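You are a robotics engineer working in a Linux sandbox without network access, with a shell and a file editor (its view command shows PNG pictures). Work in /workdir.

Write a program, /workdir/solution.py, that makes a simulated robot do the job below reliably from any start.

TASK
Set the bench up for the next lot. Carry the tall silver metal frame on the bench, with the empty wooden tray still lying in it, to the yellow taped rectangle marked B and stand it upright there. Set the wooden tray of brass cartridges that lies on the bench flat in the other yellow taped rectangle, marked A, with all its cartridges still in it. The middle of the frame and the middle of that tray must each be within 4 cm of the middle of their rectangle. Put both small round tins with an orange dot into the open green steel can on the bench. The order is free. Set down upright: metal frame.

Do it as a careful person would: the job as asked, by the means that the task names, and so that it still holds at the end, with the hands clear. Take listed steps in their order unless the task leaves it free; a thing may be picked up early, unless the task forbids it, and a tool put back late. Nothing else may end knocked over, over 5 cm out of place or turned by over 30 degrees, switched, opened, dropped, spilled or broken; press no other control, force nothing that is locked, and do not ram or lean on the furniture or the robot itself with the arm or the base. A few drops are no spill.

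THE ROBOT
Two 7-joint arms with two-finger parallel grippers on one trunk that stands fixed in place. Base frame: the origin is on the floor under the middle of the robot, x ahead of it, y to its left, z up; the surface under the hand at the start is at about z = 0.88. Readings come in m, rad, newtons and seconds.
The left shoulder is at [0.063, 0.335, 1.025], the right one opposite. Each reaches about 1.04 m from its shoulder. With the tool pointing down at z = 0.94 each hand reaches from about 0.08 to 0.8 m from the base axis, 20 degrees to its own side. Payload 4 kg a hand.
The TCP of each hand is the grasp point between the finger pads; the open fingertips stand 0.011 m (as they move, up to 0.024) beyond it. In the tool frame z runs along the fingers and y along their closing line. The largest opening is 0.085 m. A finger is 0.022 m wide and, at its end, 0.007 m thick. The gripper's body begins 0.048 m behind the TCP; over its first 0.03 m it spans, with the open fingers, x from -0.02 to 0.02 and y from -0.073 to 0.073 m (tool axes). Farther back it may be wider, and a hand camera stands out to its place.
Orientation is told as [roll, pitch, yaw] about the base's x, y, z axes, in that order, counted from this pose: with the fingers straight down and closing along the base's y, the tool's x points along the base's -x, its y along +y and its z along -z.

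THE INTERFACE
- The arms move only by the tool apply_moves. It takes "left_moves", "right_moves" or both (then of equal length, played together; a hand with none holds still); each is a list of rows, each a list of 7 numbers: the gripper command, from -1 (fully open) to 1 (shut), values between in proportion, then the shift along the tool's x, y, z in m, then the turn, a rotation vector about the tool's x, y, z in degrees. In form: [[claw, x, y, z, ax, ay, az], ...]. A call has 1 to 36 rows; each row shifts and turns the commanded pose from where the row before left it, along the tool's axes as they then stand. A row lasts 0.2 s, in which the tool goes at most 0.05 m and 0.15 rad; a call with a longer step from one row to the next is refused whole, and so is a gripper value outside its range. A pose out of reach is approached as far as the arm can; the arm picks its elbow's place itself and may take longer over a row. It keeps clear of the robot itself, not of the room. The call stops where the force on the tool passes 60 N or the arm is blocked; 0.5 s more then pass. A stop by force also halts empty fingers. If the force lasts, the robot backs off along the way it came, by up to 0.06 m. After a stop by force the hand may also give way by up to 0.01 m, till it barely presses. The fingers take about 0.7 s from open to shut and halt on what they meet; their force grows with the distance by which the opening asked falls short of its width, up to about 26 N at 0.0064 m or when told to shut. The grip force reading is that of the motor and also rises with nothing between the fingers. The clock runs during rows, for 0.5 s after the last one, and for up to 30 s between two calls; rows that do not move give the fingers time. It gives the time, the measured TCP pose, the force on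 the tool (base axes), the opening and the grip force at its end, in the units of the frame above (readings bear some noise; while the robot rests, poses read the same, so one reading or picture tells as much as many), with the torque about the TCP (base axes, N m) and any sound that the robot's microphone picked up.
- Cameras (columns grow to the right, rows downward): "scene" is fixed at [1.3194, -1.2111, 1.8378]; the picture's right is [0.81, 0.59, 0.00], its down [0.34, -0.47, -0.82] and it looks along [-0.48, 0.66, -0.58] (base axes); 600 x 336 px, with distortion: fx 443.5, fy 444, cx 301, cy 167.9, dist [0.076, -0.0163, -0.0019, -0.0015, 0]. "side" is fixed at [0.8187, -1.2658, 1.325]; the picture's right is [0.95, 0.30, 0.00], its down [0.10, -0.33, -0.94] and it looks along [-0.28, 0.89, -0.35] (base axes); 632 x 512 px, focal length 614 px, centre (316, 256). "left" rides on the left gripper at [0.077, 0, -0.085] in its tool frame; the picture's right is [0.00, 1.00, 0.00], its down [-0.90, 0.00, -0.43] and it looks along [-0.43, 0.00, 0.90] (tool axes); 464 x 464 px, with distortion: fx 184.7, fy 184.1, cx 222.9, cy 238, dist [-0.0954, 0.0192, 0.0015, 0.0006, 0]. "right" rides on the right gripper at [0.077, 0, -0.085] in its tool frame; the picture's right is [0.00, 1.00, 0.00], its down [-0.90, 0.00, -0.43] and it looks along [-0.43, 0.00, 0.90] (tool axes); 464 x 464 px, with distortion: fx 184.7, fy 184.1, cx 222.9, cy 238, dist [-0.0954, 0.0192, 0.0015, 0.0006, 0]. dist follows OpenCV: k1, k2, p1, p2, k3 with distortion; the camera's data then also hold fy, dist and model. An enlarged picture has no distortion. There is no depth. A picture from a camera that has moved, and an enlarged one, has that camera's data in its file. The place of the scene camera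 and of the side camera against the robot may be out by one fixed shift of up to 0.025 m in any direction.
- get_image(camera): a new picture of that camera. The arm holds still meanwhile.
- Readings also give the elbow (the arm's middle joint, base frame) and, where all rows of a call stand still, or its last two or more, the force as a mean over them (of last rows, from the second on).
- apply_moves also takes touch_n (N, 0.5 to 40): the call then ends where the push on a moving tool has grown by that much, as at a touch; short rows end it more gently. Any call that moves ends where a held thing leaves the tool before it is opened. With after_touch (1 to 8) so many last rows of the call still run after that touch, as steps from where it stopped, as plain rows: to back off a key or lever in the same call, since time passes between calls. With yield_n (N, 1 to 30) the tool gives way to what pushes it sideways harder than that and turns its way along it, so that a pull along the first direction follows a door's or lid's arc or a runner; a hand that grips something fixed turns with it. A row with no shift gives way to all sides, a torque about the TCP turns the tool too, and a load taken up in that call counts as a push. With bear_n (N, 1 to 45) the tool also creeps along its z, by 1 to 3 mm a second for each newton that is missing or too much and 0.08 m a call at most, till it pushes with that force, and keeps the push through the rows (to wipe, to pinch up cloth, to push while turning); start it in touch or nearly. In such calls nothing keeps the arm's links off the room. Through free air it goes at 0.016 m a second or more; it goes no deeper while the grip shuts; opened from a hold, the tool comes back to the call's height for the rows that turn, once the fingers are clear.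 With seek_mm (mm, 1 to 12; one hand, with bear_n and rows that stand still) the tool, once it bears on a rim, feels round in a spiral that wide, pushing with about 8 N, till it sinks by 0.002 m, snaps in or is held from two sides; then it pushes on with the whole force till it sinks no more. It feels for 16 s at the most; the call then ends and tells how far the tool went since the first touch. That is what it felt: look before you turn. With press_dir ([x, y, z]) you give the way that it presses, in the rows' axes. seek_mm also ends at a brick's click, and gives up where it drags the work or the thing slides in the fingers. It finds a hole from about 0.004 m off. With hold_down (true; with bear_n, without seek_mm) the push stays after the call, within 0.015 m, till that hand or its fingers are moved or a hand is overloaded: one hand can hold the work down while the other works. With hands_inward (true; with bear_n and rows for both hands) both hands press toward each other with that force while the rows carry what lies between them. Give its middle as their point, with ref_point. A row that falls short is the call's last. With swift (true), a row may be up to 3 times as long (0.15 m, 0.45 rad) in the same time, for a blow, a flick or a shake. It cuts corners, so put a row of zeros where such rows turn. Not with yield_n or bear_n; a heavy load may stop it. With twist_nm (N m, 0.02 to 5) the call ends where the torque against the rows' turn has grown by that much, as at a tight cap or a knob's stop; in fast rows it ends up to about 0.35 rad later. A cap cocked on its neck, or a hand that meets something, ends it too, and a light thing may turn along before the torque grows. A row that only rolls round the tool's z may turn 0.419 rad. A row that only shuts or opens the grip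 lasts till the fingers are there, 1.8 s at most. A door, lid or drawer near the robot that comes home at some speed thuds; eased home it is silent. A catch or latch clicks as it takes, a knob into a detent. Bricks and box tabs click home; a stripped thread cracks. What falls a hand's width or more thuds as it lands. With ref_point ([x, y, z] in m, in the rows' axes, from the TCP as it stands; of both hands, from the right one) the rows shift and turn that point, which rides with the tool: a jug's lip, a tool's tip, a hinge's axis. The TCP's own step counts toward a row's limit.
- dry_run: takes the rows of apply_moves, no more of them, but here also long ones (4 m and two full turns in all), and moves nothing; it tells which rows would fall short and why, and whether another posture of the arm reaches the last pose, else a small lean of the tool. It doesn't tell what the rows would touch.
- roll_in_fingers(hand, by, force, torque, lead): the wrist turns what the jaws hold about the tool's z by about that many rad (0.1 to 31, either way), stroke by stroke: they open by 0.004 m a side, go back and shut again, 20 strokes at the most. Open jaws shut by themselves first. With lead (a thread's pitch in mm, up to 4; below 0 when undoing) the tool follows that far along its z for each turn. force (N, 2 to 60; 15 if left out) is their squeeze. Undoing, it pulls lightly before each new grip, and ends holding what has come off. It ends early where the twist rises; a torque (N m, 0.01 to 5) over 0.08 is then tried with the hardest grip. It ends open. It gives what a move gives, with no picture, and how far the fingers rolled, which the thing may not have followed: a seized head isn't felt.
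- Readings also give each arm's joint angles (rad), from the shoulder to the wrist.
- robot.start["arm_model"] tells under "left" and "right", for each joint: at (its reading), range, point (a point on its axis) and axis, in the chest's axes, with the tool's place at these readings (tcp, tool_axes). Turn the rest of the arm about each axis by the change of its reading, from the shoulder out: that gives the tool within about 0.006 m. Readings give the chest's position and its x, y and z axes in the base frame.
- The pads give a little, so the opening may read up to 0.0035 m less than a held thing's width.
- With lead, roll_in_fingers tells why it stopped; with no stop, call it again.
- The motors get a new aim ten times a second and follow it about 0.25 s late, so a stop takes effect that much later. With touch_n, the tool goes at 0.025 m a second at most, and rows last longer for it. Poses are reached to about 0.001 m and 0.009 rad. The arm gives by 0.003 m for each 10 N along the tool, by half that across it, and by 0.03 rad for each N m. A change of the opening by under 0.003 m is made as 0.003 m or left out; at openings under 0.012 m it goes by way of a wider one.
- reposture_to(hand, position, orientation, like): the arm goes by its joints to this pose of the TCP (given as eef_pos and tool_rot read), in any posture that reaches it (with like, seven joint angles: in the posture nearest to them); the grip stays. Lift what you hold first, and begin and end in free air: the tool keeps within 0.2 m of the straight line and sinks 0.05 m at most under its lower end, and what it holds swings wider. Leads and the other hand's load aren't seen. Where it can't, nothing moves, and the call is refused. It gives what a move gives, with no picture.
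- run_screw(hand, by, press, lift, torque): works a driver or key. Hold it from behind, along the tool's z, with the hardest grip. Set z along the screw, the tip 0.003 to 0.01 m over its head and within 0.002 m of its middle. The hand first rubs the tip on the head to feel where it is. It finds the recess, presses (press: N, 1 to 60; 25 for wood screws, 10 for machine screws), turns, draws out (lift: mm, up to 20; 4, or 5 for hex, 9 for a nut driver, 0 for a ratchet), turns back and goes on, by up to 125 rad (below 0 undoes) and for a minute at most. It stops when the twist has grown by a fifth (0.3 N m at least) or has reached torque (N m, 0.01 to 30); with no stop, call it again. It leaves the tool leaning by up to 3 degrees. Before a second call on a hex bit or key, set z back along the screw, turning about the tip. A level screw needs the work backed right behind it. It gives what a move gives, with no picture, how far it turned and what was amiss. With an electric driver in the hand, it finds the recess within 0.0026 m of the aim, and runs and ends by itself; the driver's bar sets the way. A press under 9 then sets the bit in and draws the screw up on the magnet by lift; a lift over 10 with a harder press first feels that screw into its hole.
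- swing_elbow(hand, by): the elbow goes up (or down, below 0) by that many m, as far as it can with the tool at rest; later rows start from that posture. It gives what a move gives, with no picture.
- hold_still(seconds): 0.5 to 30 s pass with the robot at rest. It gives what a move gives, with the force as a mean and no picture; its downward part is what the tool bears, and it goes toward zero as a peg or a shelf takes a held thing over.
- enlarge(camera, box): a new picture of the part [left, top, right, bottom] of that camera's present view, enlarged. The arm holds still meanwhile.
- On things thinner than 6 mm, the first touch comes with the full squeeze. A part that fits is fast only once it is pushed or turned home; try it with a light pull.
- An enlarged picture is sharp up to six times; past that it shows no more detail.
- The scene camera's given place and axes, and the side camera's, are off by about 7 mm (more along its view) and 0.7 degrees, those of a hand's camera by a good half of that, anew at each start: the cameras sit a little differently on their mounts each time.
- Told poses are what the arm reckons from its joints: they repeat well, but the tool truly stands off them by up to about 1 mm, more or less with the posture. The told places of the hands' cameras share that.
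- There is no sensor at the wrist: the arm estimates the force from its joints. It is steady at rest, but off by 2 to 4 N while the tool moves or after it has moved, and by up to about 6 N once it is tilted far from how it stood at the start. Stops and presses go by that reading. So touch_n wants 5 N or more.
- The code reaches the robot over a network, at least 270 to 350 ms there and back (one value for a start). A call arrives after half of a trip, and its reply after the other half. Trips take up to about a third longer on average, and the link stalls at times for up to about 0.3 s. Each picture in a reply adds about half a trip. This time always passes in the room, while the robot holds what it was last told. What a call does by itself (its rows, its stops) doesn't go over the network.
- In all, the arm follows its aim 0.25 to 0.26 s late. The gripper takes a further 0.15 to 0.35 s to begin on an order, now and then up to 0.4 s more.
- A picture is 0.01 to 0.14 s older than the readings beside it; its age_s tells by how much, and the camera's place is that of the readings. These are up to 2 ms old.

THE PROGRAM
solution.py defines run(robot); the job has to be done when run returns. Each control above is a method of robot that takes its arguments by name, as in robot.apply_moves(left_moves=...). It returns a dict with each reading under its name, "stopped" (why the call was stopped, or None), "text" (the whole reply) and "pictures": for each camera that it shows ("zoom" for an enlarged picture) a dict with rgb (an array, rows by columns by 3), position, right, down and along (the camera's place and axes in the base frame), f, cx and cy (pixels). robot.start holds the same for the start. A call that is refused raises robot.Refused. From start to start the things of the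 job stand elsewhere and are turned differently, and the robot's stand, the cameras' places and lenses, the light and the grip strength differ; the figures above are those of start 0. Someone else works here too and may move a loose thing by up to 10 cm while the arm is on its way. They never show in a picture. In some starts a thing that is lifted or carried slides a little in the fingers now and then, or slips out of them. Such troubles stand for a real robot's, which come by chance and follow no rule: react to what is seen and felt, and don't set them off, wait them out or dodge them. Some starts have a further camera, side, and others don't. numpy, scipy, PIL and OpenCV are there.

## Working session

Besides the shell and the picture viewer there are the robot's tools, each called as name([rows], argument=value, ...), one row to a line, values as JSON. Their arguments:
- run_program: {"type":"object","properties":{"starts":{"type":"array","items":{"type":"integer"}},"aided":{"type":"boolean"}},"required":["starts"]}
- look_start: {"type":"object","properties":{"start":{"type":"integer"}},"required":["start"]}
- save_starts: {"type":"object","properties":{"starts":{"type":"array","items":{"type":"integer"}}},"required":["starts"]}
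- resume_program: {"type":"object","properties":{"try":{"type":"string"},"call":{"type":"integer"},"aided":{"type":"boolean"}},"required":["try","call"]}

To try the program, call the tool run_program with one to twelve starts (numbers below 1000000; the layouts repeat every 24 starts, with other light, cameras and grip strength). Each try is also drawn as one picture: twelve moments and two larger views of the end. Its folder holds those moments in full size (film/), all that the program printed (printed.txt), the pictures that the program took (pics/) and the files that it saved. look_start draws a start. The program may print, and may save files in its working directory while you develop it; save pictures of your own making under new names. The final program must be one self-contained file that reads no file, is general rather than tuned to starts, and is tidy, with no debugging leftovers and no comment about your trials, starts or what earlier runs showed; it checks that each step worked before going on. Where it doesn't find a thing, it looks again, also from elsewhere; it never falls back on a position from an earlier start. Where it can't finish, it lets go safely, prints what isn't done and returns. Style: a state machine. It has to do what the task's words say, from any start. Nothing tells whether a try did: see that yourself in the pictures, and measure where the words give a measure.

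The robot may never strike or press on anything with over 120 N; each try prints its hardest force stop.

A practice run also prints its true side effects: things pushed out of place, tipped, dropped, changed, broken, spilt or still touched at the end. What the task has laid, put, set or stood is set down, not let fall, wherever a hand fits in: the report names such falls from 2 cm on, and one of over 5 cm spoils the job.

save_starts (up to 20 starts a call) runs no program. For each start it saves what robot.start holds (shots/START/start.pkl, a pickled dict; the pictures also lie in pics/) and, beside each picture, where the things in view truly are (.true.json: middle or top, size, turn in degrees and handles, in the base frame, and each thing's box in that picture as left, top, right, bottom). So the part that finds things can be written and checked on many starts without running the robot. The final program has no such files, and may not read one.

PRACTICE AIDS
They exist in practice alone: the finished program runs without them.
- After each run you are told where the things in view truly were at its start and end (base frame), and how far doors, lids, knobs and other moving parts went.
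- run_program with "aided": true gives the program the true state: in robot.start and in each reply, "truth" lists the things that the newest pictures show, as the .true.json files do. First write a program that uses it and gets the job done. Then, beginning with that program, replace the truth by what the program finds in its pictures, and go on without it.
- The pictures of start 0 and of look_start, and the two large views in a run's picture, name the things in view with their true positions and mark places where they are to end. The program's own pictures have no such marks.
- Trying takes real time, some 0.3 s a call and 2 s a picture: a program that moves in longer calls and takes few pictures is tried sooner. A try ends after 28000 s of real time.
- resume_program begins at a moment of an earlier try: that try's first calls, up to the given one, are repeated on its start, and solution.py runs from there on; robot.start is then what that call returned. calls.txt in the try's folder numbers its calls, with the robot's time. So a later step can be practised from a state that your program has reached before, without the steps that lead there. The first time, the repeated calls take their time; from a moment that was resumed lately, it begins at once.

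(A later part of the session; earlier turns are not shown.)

```bash
cd /workdir; cat src/10_base.py src/20_arm.py src/30_view.py
```

```text
"""Set the bench up for the next lot.

A state machine surveys the bench with the hand cameras, chooses a piece of work that is still open,
does it and surveys again, until the pictures show that everything is in place.
Lengths are in metres and angles in radians; a place on the bench is (x, y, yaw).
"""
from collections import namedtuple
from contextlib import suppress
from itertools import permutations, product, takewhile

import cv2
import numpy as np
from scipy.spatial.transform import Rotation

BENCH = 0.88                # height of the bench top; the models below count their heights from it
OPEN = 0.085                # largest opening of a gripper
TIN_RADIUS, TIN_HEIGHT = 0.026, 0.014
TRAY_HALF = np.array([0.0735, 0.1255, 0.012])
TRAY_WALL = 0.004
END_SLOT = 0.1075           # from the middle of the tray
BLOCK_HEIGHT = 0.302        # middle of the block that joins the frame's side plates at the top
CAN_HALF_LENGTH, CAN_HALF_WIDTH, CAN_RIM, CAN_FLOOR = 0.145, 0.075, 0.181, 0.003
SPOT_HALF = np.array([0.143, 0.1])          # inside the tape
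TAPE_WIDTH = 0.014


class Setback(Exception):
    """A step did not work out."""


class Touch(Setback):
    """A guarded move met something."""


class Refusal(Setback):
    """The robot did not begin a move."""


# --------------------------------------------------------------------------------------------- poses

def pose(position=(0, 0, 0), rotation=np.eye(3)):
    """4 x 4 matrices from positions and rotation matrices; leading axes broadcast."""
    position, rotation = np.asarray(position, float), np.asarray(rotation, float)
    result = np.zeros(np.broadcast_shapes(position.shape[:-1], rotation.shape[:-2]) + (4, 4))
    result[..., :3, :3], result[..., :3, 3], result[..., 3, 3] = rotation, position, 1
    return result


def rotation_of(vector):
    vector = np.asarray(vector, float)
    return Rotation.from_rotvec(vector.reshape(-1, 3)).as_matrix().reshape(vector.shape + (3,))


def vector_of(rotation):
    return Rotation.from_matrix(rotation.reshape(-1, 3, 3)).as_rotvec().reshape(rotation.shape[:-1])


def turn(axis, angle):
    return pose(rotation=rotation_of(np.multiply.outer(angle, np.eye(3)["xyz".index(axis)])))


def on_bench(place, lift=0.0):
    x, y, yaw = np.moveaxis(np.asarray(place, float), -1, 0)
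    return pose(np.stack(np.broadcast_arrays(x, y, BENCH + lift), -1)) @ turn("z", yaw)


def tool_pose(position, along, camera_side):
    """The fingers point along `along`; the camera lies toward `camera_side`."""
    z = unit(along)
    x = unit(camera_side - z * np.dot(camera_side, z))
    return pose(position, np.stack([x, np.cross(z, x), z], 1))


def drawn_back(tool, distance):
    """Tool poses that lie these distances back along the fingers."""
    return tool @ pose(np.multiply.outer(distance, [0, 0, -1]))


def apply(matrix, points):
    return np.asarray(points, float) @ np.swapaxes(matrix[..., :3, :3], -1, -2) + matrix[..., None, :3, 3]


def unit(vector):
    return np.asarray(vector, float) / np.linalg.norm(vector, axis=-1, keepdims=True)


def heading(azimuth, elevation=0.0):
    return np.array([np.cos(azimuth) * np.cos(elevation), np.sin(azimuth) * np.cos(elevation), np.sin(elevation)])


def wrap(angle, period=2 * np.pi):
    return (angle + period / 2) % period - period / 2


def apart(place, other):
    return float(np.hypot(place[0] - other[0], place[1] - other[1]))


def polyline(corners, steps):
    """Points along straight legs, `steps` to a leg, with both ends."""
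    legs = [np.linspace(a, b, steps, endpoint=False) for a, b in zip(corners[:-1], corners[1:])]
    return np.concatenate(legs + [np.array(corners[-1:], float)])


# -------------------------------------------------------------------------------------------- models

Box = namedtuple("Box", "pose half radius", defaults=[0.0])


def span(x, y, z, within=np.eye(4)):
    """The box between these pairs of bounds."""
    bounds = np.sort(np.array([x, y, z], float))
    return Box(within @ pose(bounds.mean(1)), (bounds[:, 1] - bounds[:, 0]) / 2)


def capsule(a, b, radius):
    a, b = np.asarray(a, float), np.asarray(b, float)
    return Box(tool_pose((a + b) / 2, b - a, [0.6, 0.7, 0.01]), np.array([0, 0, np.linalg.norm(b - a) / 2]), radius)


def placed(boxes, place):
    return [box._replace(pose=on_bench(place) @ box.pose) for box in boxes]


def distances(points, boxes):
    """Signed distance of each point from each box, along a new last axis."""
    inverse = np.linalg.inv([box.pose for box in boxes]).astype(np.float32)
    half = np.array([box.half for box in boxes], np.float32)
    flat = points.reshape(-1, 3).astype(np.float32)
    x, y, z = (np.abs(flat @ inverse[:, k, :3].T + inverse[:, k, 3]) - half[:, k] for k in range(3))
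    outside = np.sqrt(np.maximum(x, 0) ** 2 + np.maximum(y, 0) ** 2 + np.maximum(z, 0) ** 2)
    inside = np.minimum(np.maximum(np.maximum(x, y), z), 0)
    radii = np.array([box.radius for box in boxes], np.float32)
    return (outside + inside - radii).reshape(points.shape[:-1] + (len(boxes),))


SIDES = (-1, 1)
TIN = [Box(pose([0, 0, 0.007]), np.array([0.015, 0.015, 0.0]), 0.009)]
TRAY = [Box(pose([0, 0, TRAY_HALF[2]]), TRAY_HALF)]
FRAME_BLOCK = span((-0.045, 0.045), (-0.031, 0.031), (0.276, 0.3295))
FRAME_ENDS = [span((0.0595 * s, 0.077 * s), (-0.037, 0.037), (0.2745, 0.3295)) for s in SIDES]
FRAME_TABS = [span((0.077 * s, 0.082 * s), (-0.0375, 0.0375), (0.273, 0.3295)) for s in SIDES]
FRAME_TRAY = Box(pose([0, 0, 0.017]), TRAY_HALF)
FRAME = [FRAME_BLOCK, FRAME_TRAY, *FRAME_ENDS, *FRAME_TABS,
         *(span((0.037 * s, 0.082 * s), (-0.0665, 0.0665), (0, 0.273)) for s in SIDES)]
FRAME_HULL = [span((-0.082, 0.082), (-0.066, 0.066), (0, 0.33)), FRAME_TRAY]

# The can's x points to its hinge. In the lid's axes, x runs to its free end and z toward the can.
LID_AXES = pose([0.151, 0, CAN_RIM]) @ turn("y", np.radians(-77))
CAN_BODY = span((-0.147, 0.147), (-0.077, 0.077), (0, CAN_RIM))
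CAN_LID = span((0, 0.305), (-0.081, 0.081), (-0.008, 0.018), LID_AXES)
CAN_LID_FITTINGS = [span((0.295, 0.322), (-0.028, 0.028), (-0.005, 0.085), LID_AXES),
                    span((0.08, 0.22), (-0.012, 0.012), (-0.032, 0), LID_AXES)]
CAN_KEEPER = span((-0.168, -0.147), (-0.03, 0.03), (0.125, 0.165))
CAN = [CAN_BODY, CAN_KEEPER, CAN_LID, *CAN_LID_FITTINGS]
CAN_SHEETS = [*(span((-0.147, 0.147), (0.072 * s, 0.08 * s), (0, CAN_RIM + 0.004)) for s in SIDES),
              *(span((0.142 * s, 0.15 * s), (-0.077, 0.077), (0, CAN_RIM + 0.004)) for s in SIDES)]
CAN_WALLS = [*(span((-0.2, 0.2), (CAN_HALF_WIDTH * s, 0.15 * s), (-0.1, CAN_RIM)) for s in SIDES),
             *(span((CAN_HALF_LENGTH * s, 0.2 * s), (-0.15, 0.15), (-0.1, CAN_RIM)) for s in SIDES)]

# The bench and the fittings round the work area, counted from the middle of the left-hand rectangle.
BENCH_AREA = span((-0.45, 0.33), (-0.83, 0.9), (-1, 1))
FITTINGS = [span((-0.16, 0.2), (0.33, 0.59), (0, 0.065)),           # foot of the scale
            span((-0.085, 0.2), (0.33, 0.59), (0, 0.092)),          # its platform
            span((0.19, 0.33), (0.35, 0.6), (0, 0.4)),              # its display
            span((-0.08, 0.33), (0.68, 0.95), (0, 0.3)),            # bottle and bin
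            span((0.21, 0.29), (0.01, 0.09), (0, 0.15)),            # gauge
            span((0.19, 0.34), (-0.27, -0.1), (0, 0.025)),          # mat with samples
            span((0.22, 0.5), (-0.9, -0.36), (0, 0.55)),            # control panel
            span((0.4, 0.6), (-1.5, 1.5), (0, 1.5)),                # back wall
            span((-1.0, 0.6), (-1.3, -1.05), (-0.5, 1.5))]          # fence
BENCH_SLAB = span((0.28, 1.3), (-1.0, 1.1), (BENCH - 0.3, BENCH))
TRUNK = [capsule((0, 0, 0.7), (0, 0, 2.0), 0.035),
         Box(pose([0.03, 0, 0.65]), np.array([0.13, 0.45, 0.1])),
         *(capsule((0.063, 0.335 * s, 0.7), (0.063, 0.335 * s, 1.0), 0.05) for s in SIDES)]


def fingertip_reach(width):
    """How far the fingertips stand beyond the TCP."""
    return 0.0235 - 0.0125 * (width / OPEN) ** 2.2


def hand_spheres(width):
    """Spheres (x, y, z, radius) in tool axes that fill the gripper, its camera and the wrist."""
    tip, half = fingertip_reach(width), width / 2
    spheres = [(0.06, 0, -0.15, 0.02), (0.085, 0, -0.103, 0.021), (0.055, 0, -0.118, 0.012),
               (-0.04, 0, -0.096, 0.02), (-0.04, 0, -0.112, 0.02)]
    spheres += [(0, 0, z, 0.039) for z in np.arange(-0.11, -0.27, -0.025)]
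    for side in SIDES:
        spheres += [(0, side * (half + 0.012), tip - 0.042, 0.015),
                    (0.06, side * 0.03, -0.15, 0.019), (0, side * 0.022, -0.078, 0.024)]
        for edge in SIDES:
            spheres += [(edge * 0.005, side * (half + 0.005), tip - 0.006, 0.007),
                        (edge * 0.005, side * (half + 0.006), tip - 0.02, 0.008)]
            link = np.linspace((half + 0.02, tip - 0.052), (0.057, -0.066 - 0.34 * width), 3)
            spheres += [(edge * 0.007, side * y, z, 0.013) for y, z in link]
    return np.array(spheres)


def tin_spheres(grip):
    """The same for a tin that is held by this grip."""
    rim = [0.02 * heading(angle) + [0, 0, TIN_HEIGHT / 2] for angle in np.arange(8) * np.pi / 4]
    return np.column_stack([apply(np.linalg.inv(grip), rim), np.full(8, TIN_HEIGHT / 2)])


def outline_points(boxes):
    """Corners, edge middles and face middles of boxes."""
    grid = np.array(list(product((-1, 0, 1), repeat=3)))
    return np.concatenate([apply(box.pose, grid * box.half) for box in boxes])


# ---------------------------------------------------------------------------------------- kinematics

class Arm:
    """Kinematics of one arm. Postures are rows of seven joint angles, handled in batches."""

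    LIMIT_MARGIN = 0.08

    def __init__(self, start, name):
        model = start["arm_model"][name]
        chest = pose(start["chest position"], np.transpose(start["chest axes"]))
        self.rest = np.array(model["at"])
        self.low, self.high = np.transpose(model["range"]) + [[self.LIMIT_MARGIN], [-self.LIMIT_MARGIN]]
        self.points = apply(chest, [*model["point"], model["tcp"]])
        self.axes = unit(model["axis"] @ chest[:3, :3].T)
        self.tool_axes = rotation_of(vector_of(chest[:3, :3] @ np.transpose(model["tool_axes"])))
        self.cross = np.array([np.cross(np.eye(3), axis) for axis in self.axes])

    def chain(self, postures):
        """Joint points (the TCP last), joint axes and tool poses."""
        angles = (np.reshape(postures, (-1, 7)) - self.rest)[..., None, None]
        turns = np.eye(3) + np.sin(angles) * self.cross + (1 - np.cos(angles)) * (self.cross @ self.cross)
        points, axes, total = [np.tile(self.points[0], (len(angles), 1))], [], np.eye(3)
        for joint in range(7):
            total = total @ turns[:, joint]
            axes.append(total @ self.axes[joint])
            points.append(points[-1] + total @ (self.points[joint + 1] - self.points[joint]))
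        return np.stack(points, 1), np.stack(axes, 1), pose(points[-1], total @ self.tool_axes)

    def tool(self, postures):
        return self.chain(postures)[2].reshape(np.shape(postures)[:-1] + (4, 4))

    def jacobian(self, postures):
        points, axes, tools = self.chain(postures)
        columns = np.concatenate([np.cross(axes, points[:, 7:] - points[:, :7]), 0.3 * axes], 2)
        return np.swapaxes(columns, 1, 2), tools

    def step(self, postures, targets, damping=1e-6):
        """The least joint motion toward the target poses, and how far off the tool was before it."""
        jacobian, tools = self.jacobian(postures)
        swing = vector_of(targets[..., :3, :3] @ np.swapaxes(tools[:, :3, :3], 1, 2))
        error = np.concatenate([targets[..., :3, 3] - tools[:, :3, 3], 0.3 * swing], 1)
        transposed = np.swapaxes(jacobian, 1, 2)
        change = (transposed @ np.linalg.solve(jacobian @ transposed + damping * np.eye(6), error[..., None]))[..., 0]
        change *= np.minimum(1, 0.6 / (np.abs(change).max(1, keepdims=True) + 1e-9))
        return postures + change, np.linalg.norm(error, axis=1)

    def solve(self, targets, tries, near):
        """Postures for the target poses, `tries` for each, and which of them reach their pose."""
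        spread = np.array([1.0, 0.9, 1.9, 0.8, 2.9, 1.8, 2.9])
        postures = [0, 0.5, 0, 1.3, 0, 0, 0] + spread * np.random.default_rng(0).uniform(-1, 1, (len(targets), tries, 7))
        postures[:, 0] = near
        postures, targets = postures.reshape(-1, 7), np.repeat(targets, tries, 0)
        for damping in [1e-3] * 14 + [1e-5] * 6:
            postures, error = self.step(postures, targets, damping)
            postures[:, ::2] = wrap(postures[:, ::2])
            postures[:, 1::2] = np.clip(postures[:, 1::2], self.low[1::2], self.high[1::2])
        return postures, (error < 1e-3) & (np.abs(postures[:, 0]) < 2.0) & (self.slack(postures) >= 0) & self.elbow_up(postures)

    def track(self, postures, paths):
        """The postures that the arm takes along tool paths, and which paths it can follow to their end."""
        course, follows = [], np.ones(len(postures), bool)
        for targets in np.swapaxes(paths, 0, 1):
            before = postures
            for _ in range(3):
                postures, error = self.step(postures, targets)
            follows &= (error < 2e-3) & (self.slack(postures) >= 0) & (np.abs(postures - before).max(1) < 0.5)
            course.append(postures)
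        return np.stack(course, 1), follows

    def slack(self, postures):
        """How far the joints are from their nearest limit."""
        return np.minimum(postures - self.low, self.high - postures).min(-1)

    def elbow_up(self, postures):
        """Postures with the elbow under the tool are awkward to get into and out of."""
        points = self.chain(postures)[0]
        return points[:, 3, 2] > points[:, 7, 2] - 0.03

    def wrist_lever(self, postures, loads):
        """The longest lever that a weight at the points `loads` has on a joint of the wrist."""
        points, axes, _ = self.chain(postures)
        levers = np.cross(axes[:, 4:], np.reshape(loads, (-1, 1, 3)) - points[:, 4:7])[..., 2]
        return np.abs(levers).max(1).reshape(np.shape(postures)[:-1])

    def spheres(self, postures, hand):
        """Middles and radii of spheres that fill the arm, followed by those of `hand`."""
        points, axes, tools = self.chain(postures)
        shoulder, elbow, wrist = points[:, 1], points[:, 3], points[:, 5]
        links = [(shoulder + t * (elbow - shoulder), 0.052) for t in np.linspace(0.4, 1, 5)]
        links += [(elbow + t * (wrist - elbow), max(0.038, 0.05 - 0.02 * t)) for t in np.linspace(0.1, 0.9, 9)]
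        links += [(elbow + side * 0.028 * axes[:, 3], 0.056) for side in SIDES]
        links += [(wrist + side * 0.02 * axes[:, 5], 0.042) for side in SIDES]
        middles = np.concatenate([np.stack([middle for middle, _ in links], 1), apply(tools, hand[:, :3])], 1)
        return middles, np.concatenate([[radius for _, radius in links], hand[:, 3]])

    def clearance(self, postures, hand, obstacles):
        middles, radii = self.spheres(postures, hand)
        return (distances(middles, obstacles).min(2) - radii).min(1).reshape(np.shape(postures)[:-1])

    def as_obstacles(self, posture):
        points, _, (tool,) = self.chain(posture)
        shoulder, elbow, wrist = points[0, 1::2][:3]
        return [capsule(shoulder, elbow, 0.085), capsule(elbow, wrist, 0.08),
                capsule(wrist, apply(tool, [[0.01, 0, -0.05]])[0], 0.11)]

    def route(self, start, goal, hand, obstacles, allowed=None):
        """Postures to pass through, joined by straight joint moves that keep clear of the obstacles."""
        ends = np.array([start, goal])
        room_at_ends = self.clearance(ends, hand, obstacles) - 0.002

        def free(a, b):
            leg = np.linspace(a, b, 2 + int(np.abs(b - a).max() / 0.025))
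            wanted = (room_at_ends + 0.04 * np.linalg.norm(leg[:, None] - ends, axis=2)).min(1)
            if self.elbow_up(ends).all() and not self.elbow_up(leg).all():
                return False
            if allowed and not allowed(self.tool(leg)[:, :3, 3]).all():
                return False
            return (self.clearance(leg, hand, obstacles) >= np.minimum(wanted, 0.035)).all()

        def branch(tree, target, reach):
            way = min(tree, key=lambda known: np.linalg.norm(known[-1] - target))
            offset = target - way[-1]
            tip = way[-1] + offset * min(1, reach / (np.linalg.norm(offset) + 1e-9))
            return way + [tip] if free(way[-1], tip) else None

        def straightened(way):
            way, kept, at = polyline(way, 3), [way[0]], 0
            while at < len(way) - 1:
                at = next((k for k in range(len(way) - 1, at + 1, -1) if free(way[at], way[k])), at + 1)
                kept.append(way[at])
            return kept

        def search(seed):
            random, trees = np.random.default_rng(seed), ([[start]], [[goal]])
            for attempt in range(3000):
                side = attempt % 2
                sample = start + random.random() * (goal - start) + random.normal(0, 0.7, 7)
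                grown = branch(trees[side], np.clip(sample, self.low, self.high), random.uniform(0.2, 1.0))
                if grown:
                    trees[side].append(grown)
                    met = branch(trees[1 - side], grown[-1], np.inf)
                    if met:
                        way = met + grown[-2::-1] if side else grown + met[-2::-1]
                        return straightened(straightened(way)[::-1])[::-1]
            return None

        def length(way):
            tool_steps = np.diff(self.tool(polyline(way, 12))[:, :3, 3], axis=0)
            return np.linalg.norm(tool_steps, axis=1).sum() + 0.05 * np.linalg.norm(np.diff(way, axis=0), axis=1).sum()

        if free(start, goal):
            return [start, goal]
        return min(takewhile(bool, map(search, range(10))), key=length, default=None)


def minimise(residuals, guesses, steps):
    """Levenberg-Marquardt on a batch of guesses; returns them with their costs, the best first."""
    guesses = np.array(guesses, float)
    count, size = guesses.shape
    damping = np.full(count, 10.0)
    for _ in range(steps):
        probes = guesses[:, None] + np.vstack([np.zeros(size), 2e-4 * np.eye(size)])
        values = residuals(probes.reshape(-1, size)).reshape(count, size + 1, -1)
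        slopes = (values[:, 1:] - values[:, :1]) / 2e-4
        normal = slopes @ np.swapaxes(slopes, 1, 2) + damping[:, None, None] * np.eye(size)
        trials = guesses - np.linalg.solve(normal, slopes @ values[:, 0, :, None])[..., 0]
        costs, trial_costs = (values[:, 0] ** 2).sum(1), (residuals(trials) ** 2).sum(1)
        better = trial_costs < costs
        guesses[better], costs[better] = trials[better], trial_costs[better]
        damping = np.clip(damping * np.where(better, 0.4, 4), 1e-3, 1e7)
    order = np.argsort(costs)
    return guesses[order], costs[order]


# ------------------------------------------------------------------------------------------ pictures

CAMERA_MOUNT = pose([0.077, 0, -0.085]) @ turn("y", np.radians(-25.5)) @ turn("z", np.pi / 2)
Edges = namedtuple("Edges", "points directions")


def blurred(image, sigma):
    return cv2.GaussianBlur(image, (0, 0), sigma) if sigma else image


def mean_over(image, mask):
    return cv2.filter2D(image, -1, mask / mask.sum(), borderType=cv2.BORDER_CONSTANT)


class View:
    """A picture from a hand camera, which can be read at points in the room."""

    def __init__(self, picture, mount_error, opening, white=None, holding=False):
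        self.rgb = picture["rgb"].astype(np.float32) + 4
        self.pose = pose(picture["position"], np.stack([picture[k] for k in ("right", "down", "along")], 1)) @ mount_error
        self.focal = np.array([picture["f"], picture.get("fy", picture["f"])], np.float32)
        self.centre = np.array([picture["cx"], picture["cy"]], np.float32)
        self.lens = np.array(picture.get("dist", np.zeros(5)), np.float32)
        self.opening, self.holding, self.layers = opening, holding, {}
        self.white = self.bench_colour() if white is None else white

    def rays(self, points):
        """Sideways and downward slopes of the rays to the points; far off the picture for points behind."""
        local = (points - self.pose[:3, 3]).astype(np.float32) @ self.pose[:3, :3].astype(np.float32)
        depth = np.maximum(local[..., 2], 1e-3)
        return np.clip(local[..., 0] / depth, -3, 3), np.clip(local[..., 1] / depth, -3, 3)

    def project(self, points):
        x, y = self.rays(points)
        k1, k2, p1, p2, k3 = self.lens
        r = x * x + y * y
        scale = 1 + r * (k1 + r * (k2 + r * k3))
        return (self.centre[0] + self.focal[0] * (x * scale + 2 * p1 * x * y + p2 * (r + 2 * x * x)),
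                self.centre[1] + self.focal[1] * (y * scale + p1 * (r + 2 * y * y) + 2 * p2 * x * y))

    def shows(self, points, boxes=()):
        """Which points are in the picture and hidden neither by the gripper nor by the boxes."""
        (u, v), (x, y) = self.project(points), self.rays(points)
        seen = (u > 2) & (u < self.rgb.shape[1] - 3) & (v > 2) & (v < self.rgb.shape[0] - 3)
        aside = np.abs(x) - self.opening / 0.236
        between_fingers = (aside < -0.1) & (y < 0.55) & (not self.holding)
        seen &= between_fingers | (y < np.clip(1.2 * (aside - 0.13), 0, 0.3) + (-0.04 if self.holding else 0.06))
        for box in boxes:
            inverse = np.linalg.inv(box.pose)
            eye = apply(inverse, [self.pose[:3, 3]])[0]
            sight, half = apply(inverse, points) - eye + 1e-9, np.maximum(box.half + box.radius - 0.001, 1e-4)
            crossings = np.sort([(-half - eye) / sight, (half - eye) / sight], axis=0)
            seen &= np.maximum(crossings[0].max(-1), 0) > np.minimum(crossings[1].min(-1), 1)
        return seen

    def read(self, image, points):
        """The image's values where the points show."""
        u, v = self.project(points)
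        flat = [np.resize(c, (c.size // 1024 + 1, 1024)) for c in (u, v)]
        return cv2.remap(image, *flat, cv2.INTER_LINEAR).reshape((-1,) + image.shape[2:])[:u.size].reshape(u.shape + image.shape[2:])

    def bench_colour(self):
        points = bench_grid((0.45, 0.9), (-0.6, 0.6), 0.02, 0)
        colours = self.read(self.rgb, points)[self.shows(points)]
        return np.median(colours[colours.sum(1) >= np.percentile(colours.sum(1), 30)], axis=0)

    def layer(self, name, blur=0.0):
        """An image derived from the picture, its colours taken against those of the bench."""
        if (name, blur) not in self.layers:
            self.layers[name, blur] = blurred(self.layer(name), blur) if blur else self.derive(name)
        return self.layers[name, blur]

    def derive(self, name):
        colour = blurred(self.rgb / self.white, 0.7)
        red, green, blue = np.moveaxis(np.log(colour), 2, 0)
        light, warmth = colour.mean(2), red - blue
        if name == "edges":         # strength times the cosine and sine of twice the edge's direction
            dx, dy = (cv2.Sobel(colour, -1, *order, scale=1 / 8) for order in ((1, 0), (0, 1)))
            tensor = np.dstack([(dx * dx - dy * dy).mean(2), 2 * (dx * dy).mean(2)])
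            slope = np.linalg.norm(tensor, axis=2) ** 0.5 + 1e-6
            return tensor / (slope * (slope + 0.03 * (blurred(light, 6) + 0.3)))[..., None]
        if name == "dark":
            return np.clip((0.55 - light) / 0.2, 0, 1) * (green - red > -0.08)
        if name == "wood":
            return np.clip((red - green - 0.3 * (green - blue) - 0.03) / 0.05, 0, 1) * (warmth > 0.2) * (light > 0.1)
        if name == "wood or brass":
            return np.clip((warmth - 0.2) / 0.2, 0, 1) * np.clip((green - blue - 0.08) / 0.1, 0, 1) * (light > 0.2)
        if name == "tape":
            return np.clip((green - blue - 0.08) / 0.25, 0, 1) * (red - green < 0.15) * (light > 0.6)
        return {"light": light, "warmth": warmth}[name]

    def edge_strength(self, edges, blur):
        """How well the picture shows an edge that runs the right way, from -1 to 1, at each edge point."""
        (u, v), (u_on, v_on) = self.project(edges.points), self.project(edges.points + 0.002 * edges.directions)
        du, dv = u_on - u, v_on - v
        field = self.read(self.layer("edges", blur), edges.points)
        return (field[..., 0] * (dv * dv - du * du) - field[..., 1] * 2 * du * dv) / (du * du + dv * dv + 1e-9)

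    def pixels_per_metre(self, point):
        return float(self.focal[0] / np.linalg.norm(point - self.pose[:3, 3]))


def bench_grid(xs, ys, step, height):
    x, y = np.meshgrid(np.arange(xs[0], xs[1] + 1e-9, step), np.arange(ys[0], ys[1] + 1e-9, step), indexing="ij")
    return np.stack([x, y, np.full_like(x, BENCH + height)], -1)


def lines(segments, spacing):
    """Edge points along straight segments."""
    points, directions = [], []
    for a, b in np.array(segments, float):
        count = max(2, round(np.linalg.norm(b - a) / spacing))
        points.append(a + np.outer((np.arange(count) + 0.5) / count, b - a))
        directions.append(np.tile(unit(b - a), (count, 1)))
    return Edges(np.concatenate(points), np.concatenate(directions))


def box_segments(*boxes):
    corners = np.array(list(product(SIDES, repeat=3)))
    pairs = [(a, b) for a in range(8) for b in range(a) if np.abs(corners[a] - corners[b]).sum() == 2]
    return [apply(box.pose, corners[list(pair)] * box.half) for box in boxes for pair in pairs]


def moved(edges, matrices):
    return Edges(apply(matrices, edges.points), edges.directions @ np.swapaxes(matrices[..., :3, :3], -1, -2))


def grid_round(middle, reach, step):
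    counts = np.round(np.divide(reach, np.maximum(step, 1e-9)))
    axes = [size * np.arange(-count, count + 1) for size, count in zip(step, counts)]
    return np.asarray(middle) + np.stack(np.meshgrid(*axes, indexing="ij"), -1).reshape(-1, len(axes))


def best_of(score, candidates):
    values = np.concatenate([score(candidates[k:k + 2000]) for k in range(0, len(candidates), 2000)])
    return candidates[np.argmax(values)], float(values.max())


def climb(score, start, step, halvings):
    """Go uphill on ever finer grids."""
    step, best, value = np.array(step, float), np.array(start, float), 0.0
    for _ in range(halvings):
        for _ in range(4):
            before, (best, value) = best, best_of(score, grid_round(best, 2 * step, step))
            if (np.abs(best - before) <= 1.5 * step).all():
                break
        step /= 2
    return best, value


def find_mount_error(pictures):
    """How a hand camera truly sits, from where the open finger pads show in its pictures."""
    inner, outer, tip, root = OPEN / 2, OPEN / 2 + 0.0065, 0.011, -0.0265
    segments = [[(x, side * y, z) for x, y, z in ends] for side in SIDES for ends in (
        ((-0.011, inner, root), (-0.011, inner, tip)), ((0.011, inner, root), (0.011, inner, tip)),
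        ((0.011, outer, root), (0.011, outer, tip)), ((-0.011, inner, tip), (0.011, inner, tip)),
        ((0.011, inner, tip), (0.011, outer, tip)), ((0.011, inner, root), (0.011, outer, root)))]
    pads = moved(lines(segments, 0.002), np.linalg.inv(CAMERA_MOUNT))
    views = [View(picture, np.eye(4), OPEN, picture["rgb"].mean((0, 1)).astype(np.float32)) for picture in pictures]
    for view in views:
        view.pose = np.eye(4)

    def error_of(values):
        return pose(values[..., :3]) @ turn("z", values[..., 3])

    def score(candidates, blur):
        edges = moved(pads, np.linalg.inv(error_of(candidates)))
        return sum(view.edge_strength(edges, blur).mean(-1) for view in views) / len(views)

    rough, _ = best_of(lambda c: score(c, 1.2), grid_round(np.zeros(4), (0.01, 0.01, 0.015, 0), (0.001, 0.001, 0.0015, 0)))
    fine, quality = climb(lambda c: score(c, 0), rough, (0.0005, 0.0005, 0.001, 0.004), 3)
    return error_of(fine), quality
```

```bash
cd /workdir; cat src/40_find.py src/50_handling.py
```

```text
# ------------------------------------------------------------------------------------- finding things

Shape = namedtuple("Shape", "edges solid")
Sighting = namedtuple("Sighting", "place quality")

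TRAY_MOUTH = Box(pose([0, 0, 2 * TRAY_HALF[2]]), np.array([TRAY_HALF[0] - TRAY_WALL, 0.1205, 1e-4]))
TRAY_SHAPE = Shape(lines(box_segments(*TRAY) + [edge for edge in box_segments(TRAY_MOUTH) if edge[:, 2].min() > 0.024], 0.006), TRAY)
FLANGE_OUTLINE = np.array([(0.057, 0.0665, 0.15), (0.037, 0.0665, 0.273), (0.082, 0.0665, 0.273), (0.082, 0.0665, 0.15)])
TAB_OUTLINE = np.array([(0.082, 0.0375, 0.276), (0.082, 0.0375, 0.3295), (0.082, 0, 0.3295)])
PLATE_OUTLINE = [outline[k:k + 2] * (s, t, 1) for outline in (FLANGE_OUTLINE, TAB_OUTLINE)
                 for k in range(len(outline) - 1) for s, t in product(SIDES, SIDES)]
FRAME_SHEETS = [*(span((0.077 * s, 0.082 * s), (-0.0665, 0.0665), (0, 0.273)) for s in SIDES),
                *(span((0.055 * s, 0.082 * s), (0.0625 * t, 0.0665 * t), (0, 0.273)) for s, t in product(SIDES, SIDES))]
FRAME_SHAPE = Shape(lines(box_segments(FRAME_BLOCK, *FRAME_ENDS, FRAME_TRAY) + PLATE_OUTLINE, 0.007),
                    [FRAME_BLOCK, FRAME_TRAY, *FRAME_ENDS, *FRAME_TABS, *FRAME_SHEETS])
LID_OUTLINE = [((0.002, 0.081 * s, z), (0.302, 0.081 * s, z)) for s in SIDES for z in (-0.0065, 0.016)]
LID_OUTLINE += [((x, -0.081, -0.0065), (x, 0.081, -0.0065)) for x in (0.002, 0.302)]
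LID_SHEETS = [span((0.002, 0.302), (-0.081, 0.081), (-0.0065, 0), LID_AXES),
              *(span((0.002, 0.302), (0.078 * s, 0.081 * s), (-0.0065, 0.016), LID_AXES) for s in SIDES)]
CAN_SHAPE = Shape(lines([*box_segments(CAN_BODY), *apply(LID_AXES, LID_OUTLINE)], 0.01), [CAN_BODY, *LID_SHEETS])
RING = np.array([heading(angle) for angle in np.arange(40) * np.pi / 20])
TIN_RINGS = np.vstack([RING * 0.0078, RING[::2] * 0.023])         # round the dot and round the top
TIN_SHAPE = Shape(Edges(TIN_RINGS + [0, 0, TIN_HEIGHT], unit(np.cross(TIN_RINGS, [0, 0, 1]))), [])

MAP_STEP = 0.005
MAP = bench_grid((0.2, 1.1), (-0.85, 0.85), MAP_STEP, 0)[..., :2]


def bench_map(views, name, height, boxes=(), unseen=0.0):
    """A layer of each view, laid out on a level plane at this height over the bench."""
    points = np.dstack([MAP, np.full(MAP.shape[:2], BENCH + height)])
    return np.array([np.where(view.shows(points, boxes), view.read(view.layer(name), points), unseen) for view in views], np.float32)


def match_rectangle(field, half, yaws, hollow=None, surround=0.02):
    """Where a rectangle (or a band `hollow` wide along its edge) stands out most from what surrounds it."""
    x, y = np.meshgrid(*[np.arange(-42, 43) * MAP_STEP] * 2, indexing="ij")
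    best = Sighting(None, -np.inf)
    for yaw in yaws:
        outside = np.maximum(np.abs(x * np.cos(yaw) + y * np.sin(yaw)) - half[0], np.abs(y * np.cos(yaw) - x * np.sin(yaw)) - half[1])
        on = (outside <= 0) & (outside >= -(hollow or 1))
        off = (outside < surround) & (outside > -(hollow or 1) - surround) & ~on
        response = cv2.filter2D(field, -1, on / on.sum() - off / off.sum(), borderType=cv2.BORDER_CONSTANT)
        cell = np.unravel_index(np.argmax(response), response.shape)
        if response[cell] > best.quality:
            best = Sighting(np.array([*MAP[cell], yaw]), float(response[cell]))
    return best


def map_clear_of(boxes, margin):
    return distances(np.dstack([MAP, np.full(MAP.shape[:2], BENCH + 0.01)]), boxes).min(-1) > margin


def edge_match(shape, views, near, blur, boxes=()):
    """A score for places close to `near`: how well the views show the shape's edges there, at most 1."""
    seen = [view.shows(moved(shape.edges, on_bench(near)).points, [*placed(shape.solid, near), *boxes]) for view in views]
    parts = [(view, Edges(*(values[shown] for values in shape.edges)), round(blur * view.pixels_per_metre(on_bench(near)[:3, 3]), 1))
             for view, shown in zip(views, seen) if shown.any()]
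    count = max(sum(shown.sum() for shown in seen), 0.15 * len(shape.edges.points))
    return lambda places: np.zeros(len(places)) + sum(
        view.edge_strength(moved(edges, on_bench(places)), sigma).sum(-1) for view, edges, sigma in parts) / count


def fit(shape, views, place, reach=0.02, swing=0.12, boxes=(), pull=0.0):
    """The place near `place` at which the shape's edges match the pictures best. `pull` keeps it there in case of doubt."""

    def score(near, blur):
        match = edge_match(shape, views, near, blur, boxes)
        return lambda places: match(places) - pull * np.linalg.norm((places - place) * [1, 1, 0.15], axis=1)

    yaw_step = 0.035 if swing else 0.0
    rough, _ = best_of(score(place, 0.004), grid_round(place, (reach, reach, swing), (0.004, 0.004, yaw_step)))
    fine, _ = climb(score(rough, 0.001), rough, (0.002, 0.002, yaw_step / 2), 2)
    return Sighting(*climb(score(fine, 0), fine, (0.0008, 0.0008, yaw_step / 6), 3))


def find_spots(views):
    """The two taped rectangles, the left one first."""
    tape, spots = bench_map(views, "tape", 0).max(0), []
    for _ in range(2):
        spot = match_rectangle(tape, SPOT_HALF + TAPE_WIDTH, np.radians(np.arange(-9, 10, 1.5)), TAPE_WIDTH, 0.012)
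        if spot.quality < 0.15:
            return None
        spots.append(spot.place)
        tape *= map_clear_of(placed([Box(np.eye(4), np.array([*SPOT_HALF, 1]))], spot.place), TAPE_WIDTH + 0.012)
    return sorted(spots, key=lambda spot: -spot[1])


def read_letter(view, spot):
    """The letter inside a rectangle, told by its holes: one in an A, two in a B."""
    inside = bench_grid(*(SPOT_HALF[:, None] + TAPE_WIDTH) * [-1, 1], 0.0006, -BENCH)
    light = view.read(view.layer("light"), apply(on_bench(spot), inside))
    ground = cv2.morphologyEx(blurred(light, 2), cv2.MORPH_CLOSE, np.ones((45, 45), np.uint8))
    ground = np.minimum(ground, cv2.medianBlur(np.uint8(np.clip(100 * ground, 0, 255)), 91) / 100)
    for threshold in (0.65, 0.75, 0.55):
        contours, tree = cv2.findContours(np.uint8(light < threshold * ground), cv2.RETR_CCOMP, cv2.CHAIN_APPROX_NONE)
        for index, contour in enumerate(contours):
            left, top, width, height = cv2.boundingRect(contour)
            if not (28 < width < 52 and 34 < height < 54 and ground[top:top + height, left:left + width].min() > 0.6):
                continue
            holes = sum(parent == index and cv2.contourArea(other) > 20 for other, parent in zip(contours, tree[0, :, 3]))
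            filled = cv2.contourArea(cv2.convexHull(contour)) / (width * height)
            if holes == 1 and filled < 0.7:
                return "A"
            if holes == 2 and filled > 0.78:
                return "B"
    return None


def find_tray(views):
    """The tray of cartridges, roughly: wood and brass, and the brass makes it far more striped than the empty tray."""
    wood = [cv2.morphologyEx(image, cv2.MORPH_CLOSE, np.ones((3, 3))) for image in bench_map(views, "wood or brass", 0.02)]
    stripes = [np.clip(blurred(np.abs(image - blurred(image, 2)), 2) / 0.12, 0, 1) for image in bench_map(views, "light", 0.02)]
    return match_rectangle(np.multiply(wood, stripes).max(0), TRAY_HALF, np.radians(np.arange(0, 180, 6)))


def fit_tray(view, place, reach, boxes=()):
    """A cartridge has edges much like those of an end wall, so along the tray its outline is matched by colour."""
    found = fit(TRAY_SHAPE, [view], place, reach, 5 * reach, boxes).place
    along = np.array([*heading(found[2] + np.pi / 2)[:2], 0])
    found = found + along * np.dot(place - found, along)
    probes = bench_grid(*np.outer(TRAY_HALF[:2] + [-0.01, 0.04], SIDES), 0.002, -BENCH).reshape(-1, 3)
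    for stretch in (reach, reach / 2):
        points = apply(on_bench(found), probes)
        weights = np.where(view.shows(points, placed(TRAY, found)), -1.0, 1.0) * view.shows(points, boxes)
        found, _ = best_of(lambda places: view.read(view.layer("wood", 1), apply(on_bench(places), probes)) @ weights,
                           found + np.outer(grid_round([0], [stretch], [0.001]), along))
    nearby = grid_round(found, (0.003, 0.003, 0.016), (0.001, 0.001, 0.004))
    return Sighting(*best_of(edge_match(TRAY_SHAPE, [view], found, 0.0005, boxes), nearby))


def fuller_end(view, tray):
    """Above zero if the end slot at the tray's -y holds a cartridge and the other is empty; below zero the other way round.

    Brass has a bright streak along it, and is less red than wood.
    """
    strip = bench_grid((-0.035, 0.035), (END_SLOT - 0.009, END_SLOT + 0.005), 0.002, 0.021 - BENCH)
    points = apply(on_bench(tray), [strip * (1, end, 1) for end in SIDES])
    if view.shows(points).mean() < 0.9:
        return 0.0
    red, green, _ = np.moveaxis(np.log(view.read(view.rgb / view.white, points).mean(1) + 0.01), 2, 0)
    brass = green.max(1) + 2 * (green - red).max(1)
    return float(brass[0] - brass[1])


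def find_frame(views, tray):
    """The frame, first roughly by what shows of the empty tray in it."""
    wood = bench_map(views, "wood or brass", 0.02).max(0) * map_clear_of(placed(TRAY, tray), 0.015)
    rough = match_rectangle(wood, TRAY_HALF, np.radians(np.arange(0, 180, 6))).place
    starts = [rough + [*(shift * heading(rough[2] + np.pi / 2)[:2]), 0] for shift in (0, -0.05, 0.05)]
    return max((fit(FRAME_SHAPE, views, start, 0.032, 0.25) for start in starts), key=lambda found: found.quality)


def fit_frame(view, place, reach):
    """Many of the frame's edges run alike, so a match close by must also be better than any farther off."""
    return max((fit(FRAME_SHAPE, [view], place, search, 0.1) for search in (reach, 0.11)), key=lambda found: found.quality)


def find_can(views, boxes):
    """The can, first roughly as the place at which its body and its lid look dark from everywhere."""
    dark = bench_map(views, "dark", 0.09, boxes, unseen=1.0).min(0)
    middles = MAP[::3, ::3][dark[::3, ::3] > 0.5]
    if not len(middles):
        return Sighting(None, 0.0)
    inside = outline_points([box._replace(half=np.maximum(box.half - 0.012, 0)) for box in (CAN_BODY, CAN_LID)])

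    def darkness(places):
        points = apply(on_bench(places), inside)
        return sum(np.where(view.shows(points, boxes), view.read(view.layer("dark", 1.5), points), 0.75).mean(-1) for view in views)

    yaws = [end + skew for end in (0, np.pi) for skew in np.radians(np.arange(-42, 43, 6))]
    rough, _ = best_of(darkness, np.array([(*middle, yaw) for middle in middles for yaw in yaws]))
    return fit(CAN_SHAPE, views, rough, 0.036, 0.14, boxes)


def tin_level(middle, reach, step):
    """A level grid at the height of a tin's top, with room for a tin within `reach` of the middle."""
    return bench_grid(*(middle[k] + np.multiply(SIDES, reach[k] + 0.03) for k in (0, 1)), step, TIN_HEIGHT)


def peaks_of(response, points, least):
    peaks = (response == cv2.dilate(response, np.ones((31, 31)))) & (response > least)
    found = [Sighting(np.array([*points[cell][:2], 0]), float(response[cell])) for cell in zip(*np.nonzero(peaks))]
    return sorted(found, key=lambda sighting: -sighting.quality)


def find_dots(views, middle, reach, boxes=()):
    """Places with an orange dot in a grey disc of a tin's size, the clearest first."""
    step = 0.002
    points = tin_level(middle, reach, step)
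    offsets = np.stack(np.meshgrid(*[np.arange(-12, 13) * step] * 2, indexing="ij"), -1)
    radius, sector = np.linalg.norm(offsets, axis=2), (np.arctan2(offsets[..., 1], offsets[..., 0]) // (np.pi / 3)) % 6
    response = np.zeros(points.shape[:2], np.float32)
    for view in views:
        warmth = view.read(view.layer("warmth"), points)
        round_it = np.array([mean_over(warmth, (radius > 0.015) & (radius < 0.023) & (sector == k)) for k in range(6)])
        contrast = mean_over(warmth, radius < 0.007) - round_it.max(0) - np.maximum(round_it.mean(0) - 0.08, 0)
        response = np.maximum(response, contrast * view.shows(points, boxes))
    return peaks_of(response, points, 0.08)


def find_discs(view, middle, reach, boxes=()):
    """Places with a disc of a tin's size and no coloured dot, which is how a tin looks upside down; the clearest first."""
    step = 0.0015
    points = tin_level(middle, (reach, reach), step)
    x, y = np.meshgrid(*[np.arange(-20, 21) * step] * 2, indexing="ij")
    radius, angle = np.hypot(x, y), np.arctan2(y, x)
    light = view.read(view.layer("light"), points)
    dx, dy = np.gradient(light)
    slope = np.hypot(dx, dy) + 1e-6
    scale = view.shows(points, boxes) / (slope * (slope + 0.015 * (blurred(light, 6) + 0.3)))
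    rim = np.exp(-((radius - TIN_RADIUS) / 0.001) ** 2)
    roundness = (cv2.filter2D((dx * dx - dy * dy) * scale, -1, rim * np.cos(2 * angle))
                 + cv2.filter2D(2 * dx * dy * scale, -1, rim * np.sin(2 * angle))) / rim.sum()
    tint = np.diff(np.log(view.read(view.rgb, points) + 1), axis=2)
    dotted = np.linalg.norm(mean_over(tint, radius < 0.007) - mean_over(tint, (radius > 0.012) & (radius < 0.022)), axis=2)
    return peaks_of(roundness - 2 * np.maximum(dotted - 0.06, 0), points, 0.45)


def fit_upright_tin(view, place, reach, boxes=()):
    """The tin with an orange dot next to a place, in a close or an enlarged view."""
    dots = [dot.place for dot in find_dots([view], place, (reach, reach), boxes) if dot.quality > 0.2]
    if not dots:
        return Sighting(place, 0.0)
    return fit(TIN_SHAPE, [view], min(dots, key=lambda dot: apart(dot, place)), 0.008, 0, boxes)


def fit_tin(view, place, reach, boxes=()):
    """The tin next to a place, whichever side of it is up."""
    return max([fit_upright_tin(view, place, reach, boxes), *find_discs(view, place, reach, boxes)], key=lambda found: found.quality)


def find_tins_in_can(view, can):
    """The middles, in the can's axes, of bright discs of a tin's size on its dark floor."""
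    step = 0.003
    floor = bench_grid((0.004 - CAN_HALF_LENGTH, CAN_HALF_LENGTH - 0.004), (0.004 - CAN_HALF_WIDTH, CAN_HALF_WIDTH - 0.004),
                       step, CAN_FLOOR + TIN_HEIGHT - BENCH)
    points = apply(on_bench(can), floor)
    shown = view.shows(points, placed([*CAN_SHEETS, CAN_LID], can)).astype(np.float32)
    light = view.read(view.layer("light"), points)
    radius = np.hypot(*np.meshgrid(*[np.arange(-14, 15) * step] * 2))

    def share_and_mean(mask):
        share = mean_over(shown, mask)
        return share, mean_over(shown * light, mask) / np.maximum(share, 1e-3)

    (disc_share, disc), (ring_share, ring) = share_and_mean(radius < 0.023), share_and_mean((radius > 0.032) & (radius < 0.042))
    response = np.log((disc + 0.05) / (ring + 0.05)) * (disc_share > 0.6) * (ring_share > 0.3) * (disc > 0.35)
    peaks = (response == cv2.dilate(response, np.ones((23, 23)))) & (response > 0.5)
    return list(floor[peaks])


# ------------------------------------------------------------------------------------------ planning

# A way to move a thing: take it by `grip` (the tool's pose in the thing's axes) and lead it via a place to a goal.
# The hand may be tilted about its x while it stands off, and straightens as it closes in.
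Option = namedtuple("Option", "grip via goal cost tilt", defaults=[0.0])
Plan = namedtuple("Plan", "cost hand style start option posture")

# How a thing is handled: the jaws come `opening` wide from `standoff` away, and then read `width` on it.
# On the way, `fit` must find it in a view with `least_quality`.
Style = namedtuple("Style", "thing model fit least_quality opening standoff width lift")
TIN_PICK = Style("tin", TIN, fit_tin, 0.4, 0.072, 0.11, 0.051, 0.0)
FRAME_TURN = Style("frame", FRAME, fit_frame, 0.23, OPEN, 0.07, 0.064, 0.024)
FRAME_CARRY = Style("frame", FRAME, fit_frame, 0.23, OPEN, 0.11, 0.057, 0.024)
TRAY_SLIDE = Style("tray", TRAY, fit_tray, 0.35, 0.026, 0.1, 0.004, 0.0)

LONGEST_LEVER = 0.162       # with the frame on a longer one, a joint of the wrist gives way


def course(start, option, steps=10):
    """The places that a thing passes through, turning the shorter way on each leg."""
    corners = np.array([start, option.via, option.goal], float)
    corners[:, 2] = np.unwrap(corners[:, 2])
    return polyline(corners, steps)


def stood_off(grip, style, tilt, shares):
    """Tool poses on the way to a grip: at a share of 1 the hand stands off, at 0 it is there."""
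    return drawn_back(grip, style.standoff * np.asarray(shares)) @ turn("x", np.multiply.outer(tilt, shares))


def plan_handling(hand, style, start, options, obstacles, onward=None):
    """The options that this hand can carry out, as plans, the best first. `onward` is a posture that it will take next."""
    if not options:
        return []
    arm, fingers = hand.arm, hand_spheres(style.opening)
    things = np.array([[*on_bench([start] * 4), *on_bench(course(start, option), style.lift), *on_bench([option.goal] * 4)]
                       for option in options])
    backoff = np.concatenate([np.linspace(1, 0, 4), np.zeros(things.shape[1] - 8), np.linspace(0, 1, 4)])
    grips = things @ np.array([option.grip for option in options])[:, None]
    paths = stood_off(grips, style, [option.tilt for option in options], backoff)
    costs = np.array([option.cost for option in options], float)
    if style is not TIN_PICK:
        outline = outline_points(FRAME_HULL if style.thing == "frame" else style.model)
        room = np.array([distances(apply(way, outline), obstacles).min((1, 2)) for way in things[:, 4:-4]])
        fits = (room >= np.minimum(room[:, :1] - 0.002, 0.012)).all(1)
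        costs += np.where(fits, 0.02 / np.maximum(room[:, 2:].min(1), 0.008), np.inf)

    # Options that begin at the same tool pose share the postures for it.
    _, firsts, beginnings = np.unique(paths[:, 0].reshape(-1, 16), axis=0, return_index=True, return_inverse=True)
    tries = min(150, 1500 // len(firsts))
    postures, reached = arm.solve(paths[firsts, 0], tries, hand.posture if onward is None else onward)
    distinct = np.unique(np.round(postures / 0.1), axis=0, return_index=True)[1]
    distinct = distinct[reached[distinct]]
    if style.lift and len(distinct):
        ways, _ = arm.track(postures[distinct], paths[firsts[distinct // tries], :4])
        distinct = distinct[arm.wrist_lever(ways[:, -1], things[0, 0, :3, 3]) < LONGEST_LEVER]
    chosen, postures_chosen = np.nonzero((beginnings.reshape(-1, 1) == distinct // tries) & np.isfinite(costs)[:, None])
    if not len(chosen):
        return []
    kept = np.random.default_rng(0).permutation(len(chosen))[:2500]
    chosen = chosen[kept]
    ways, follows = arm.track(postures[distinct[postures_chosen[kept]]], paths[chosen])
    costs = costs[chosen] + 0.15 / (np.abs(arm.slack(ways).min(1)) + 0.1) + 0.08 * np.abs(ways[:, 0] - hand.posture).sum(1)
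    if onward is not None:
        costs += 0.5 * np.abs(ways[:, -1] - onward).sum(1)
    if style.lift:
        lever = arm.wrist_lever(ways[:, 4:-4], things[chosen, 4:-4, :3, 3]).max(1)
        follows &= lever < LONGEST_LEVER
        costs += 40 * np.maximum(lever - 0.12, 0)
    follows &= arm.elbow_up(ways[:, -1])

    plans, body = [], fingers[fingers[:, 2] < -0.04]
    for k in (k for k in np.argsort(costs) if follows[k]):
        room = arm.clearance(ways[k], fingers, obstacles).min()
        middles, radii = arm.spheres(ways[k], body)
        own_room = (distances(apply(np.linalg.inv(things[chosen[k]]), middles), style.model).min(2) - radii).min()
        if min(room, own_room + 0.002, arm.clearance(ways[k], body, [BENCH_SLAB]).min()) > 0.004:
            plans.append(Plan(costs[k] + 0.03 / min(room, 0.05), hand, style, start, options[chosen[k]], ways[k, 0]))
            if len(plans) == 120:
                break
    return by_cost([plans])


def by_cost(lists_of_plans):
    return sorted((plan for plans in lists_of_plans for plan in plans), key=lambda plan: plan.cost)


def likeness(plan, other):
    """One for about the same grip, and one for about the same posture."""
    return int(np.abs(plan.option.grip - other.option.grip).max() < 0.2) + int(np.abs(plan.posture - other.posture).max() < 0.35)


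def tin_grip(spin, lean):
    """Jaws round a tin, their tips just over the bench."""
    tips = 0.011 * np.sin(lean) * np.array([np.cos(spin), np.sin(spin), 1]) + [0, 0, 0.003]
    return drawn_back(tool_pose(tips, heading(spin, lean - np.pi / 2), heading(spin)), fingertip_reach(2 * TIN_RADIUS))


def tin_options(tin, leans):
    return [Option(tin_grip(spin, lean), tin, tin, 5 * lean) for spin, lean in product(np.radians(np.arange(0, 360, 15)), leans)]


def frame_carry_options(start, spot, side):
    """A level hand over and under the block, which reaches far.

    The wrist bears the frame only while the hand points across the bench, in line with the forearm,
    so the hand enters the frame at an angle and leaves it a little askew in the rectangle.
    """
    options = []
    for face, camera, angle in product(SIDES, SIDES, np.radians([-22, -14, 0, 14, 22])):
        along = face * np.pi / 2 + angle
        if not 0.45 < -side * wrap(start[2] + along) < 1.95:
            continue
        middle = [-face * 0.013 * np.sign(angle) * (angle / 0.384) ** 2, 0, BLOCK_HEIGHT]
        grip = drawn_back(tool_pose(middle, heading(along), heading(along + camera * np.pi / 2)), 0.007 + 0.012 * abs(angle))
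        for skew, aside in product(np.radians([14, 20, 26, 32, 40]), (0, 0.014)):
            goal = spot + [0, -aside, -side * skew - face * np.pi / 2]
            swing = wrap(goal[2] - start[2])
            vias = [goal - [back, across, share * swing]
                    for (back, across), share in product(((0.16, 0.04), (0.08, 0.08), (0.24, 0.14)), (0.15, 0.6))]
            effort = 3 * skew + 40 * aside + 3 * angle ** 2
            options += [Option(grip, via, goal, effort + 2 * (apart(start, via) + apart(via, goal)))
                        for via in vias + [goal - [*(goal - start)[:2] / 2, swing / 2]]]
    return options


def frame_turn_options(start, spot):
    """A hand from above, to stand the frame where and how a level hand can take it."""
    options = []
    stands = [start[:2], *(spot[:2] - offset for offset in product((0.38, 0.3, 0.22), (0.05, 0.15, 0.25)))]
    for stand, yaw, camera, lean, tilt in product(stands, np.radians([-50, -30, 30, 45]), SIDES, (0.15, 0.42), (-0.28, 0, 0.28)):
        pads = tool_pose([0, 0, BLOCK_HEIGHT + 0.002], [camera * np.sin(lean), 0, -np.cos(lean)], np.array([camera, 0, 0]))
        goal = np.array([*stand, start[2] + wrap(yaw - start[2], np.pi)])
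        effort = 3 * apart(start, goal) + 0.3 * abs(goal[2] - start[2]) + 0.5 * (yaw > 0) + abs(tilt)
        options.append(Option(drawn_back(pads, 0.003), (start + goal) / 2, goal, effort, tilt))
    return options


def tray_options(start, spot):
    """A pinch on the middle of the wall at the tray's -x, where the gap between two bullets admits a finger."""
    options = []
    for side, camera, lean, skew, detour in product(SIDES, SIDES, np.radians([-30, -15, 0, 15, 30]), (0, 0.2),
                                                    ((0, 0), (0.06, -0.12), (-0.1, 0))):
        tips = tool_pose([TRAY_WALL / 2 - TRAY_HALF[0], 0, 0.0085 + 0.011 * abs(np.sin(lean))],
                         [0, np.sin(lean), -np.cos(lean)], np.array([0, camera, 0]))
        goal = spot + [0, 0, skew + side * np.pi / 2]
        swing = wrap(goal[2] - start[2])
        via = [*((start[:2] + goal[:2]) / 2 + detour), start[2] + swing / 2]
        effort = 2 * abs(lean) + 0.7 * abs(swing) + 6 * skew + 3 * np.hypot(*detour)
        options.append(Option(drawn_back(tips, fingertip_reach(0)), np.array(via), goal, effort))
    return options
```

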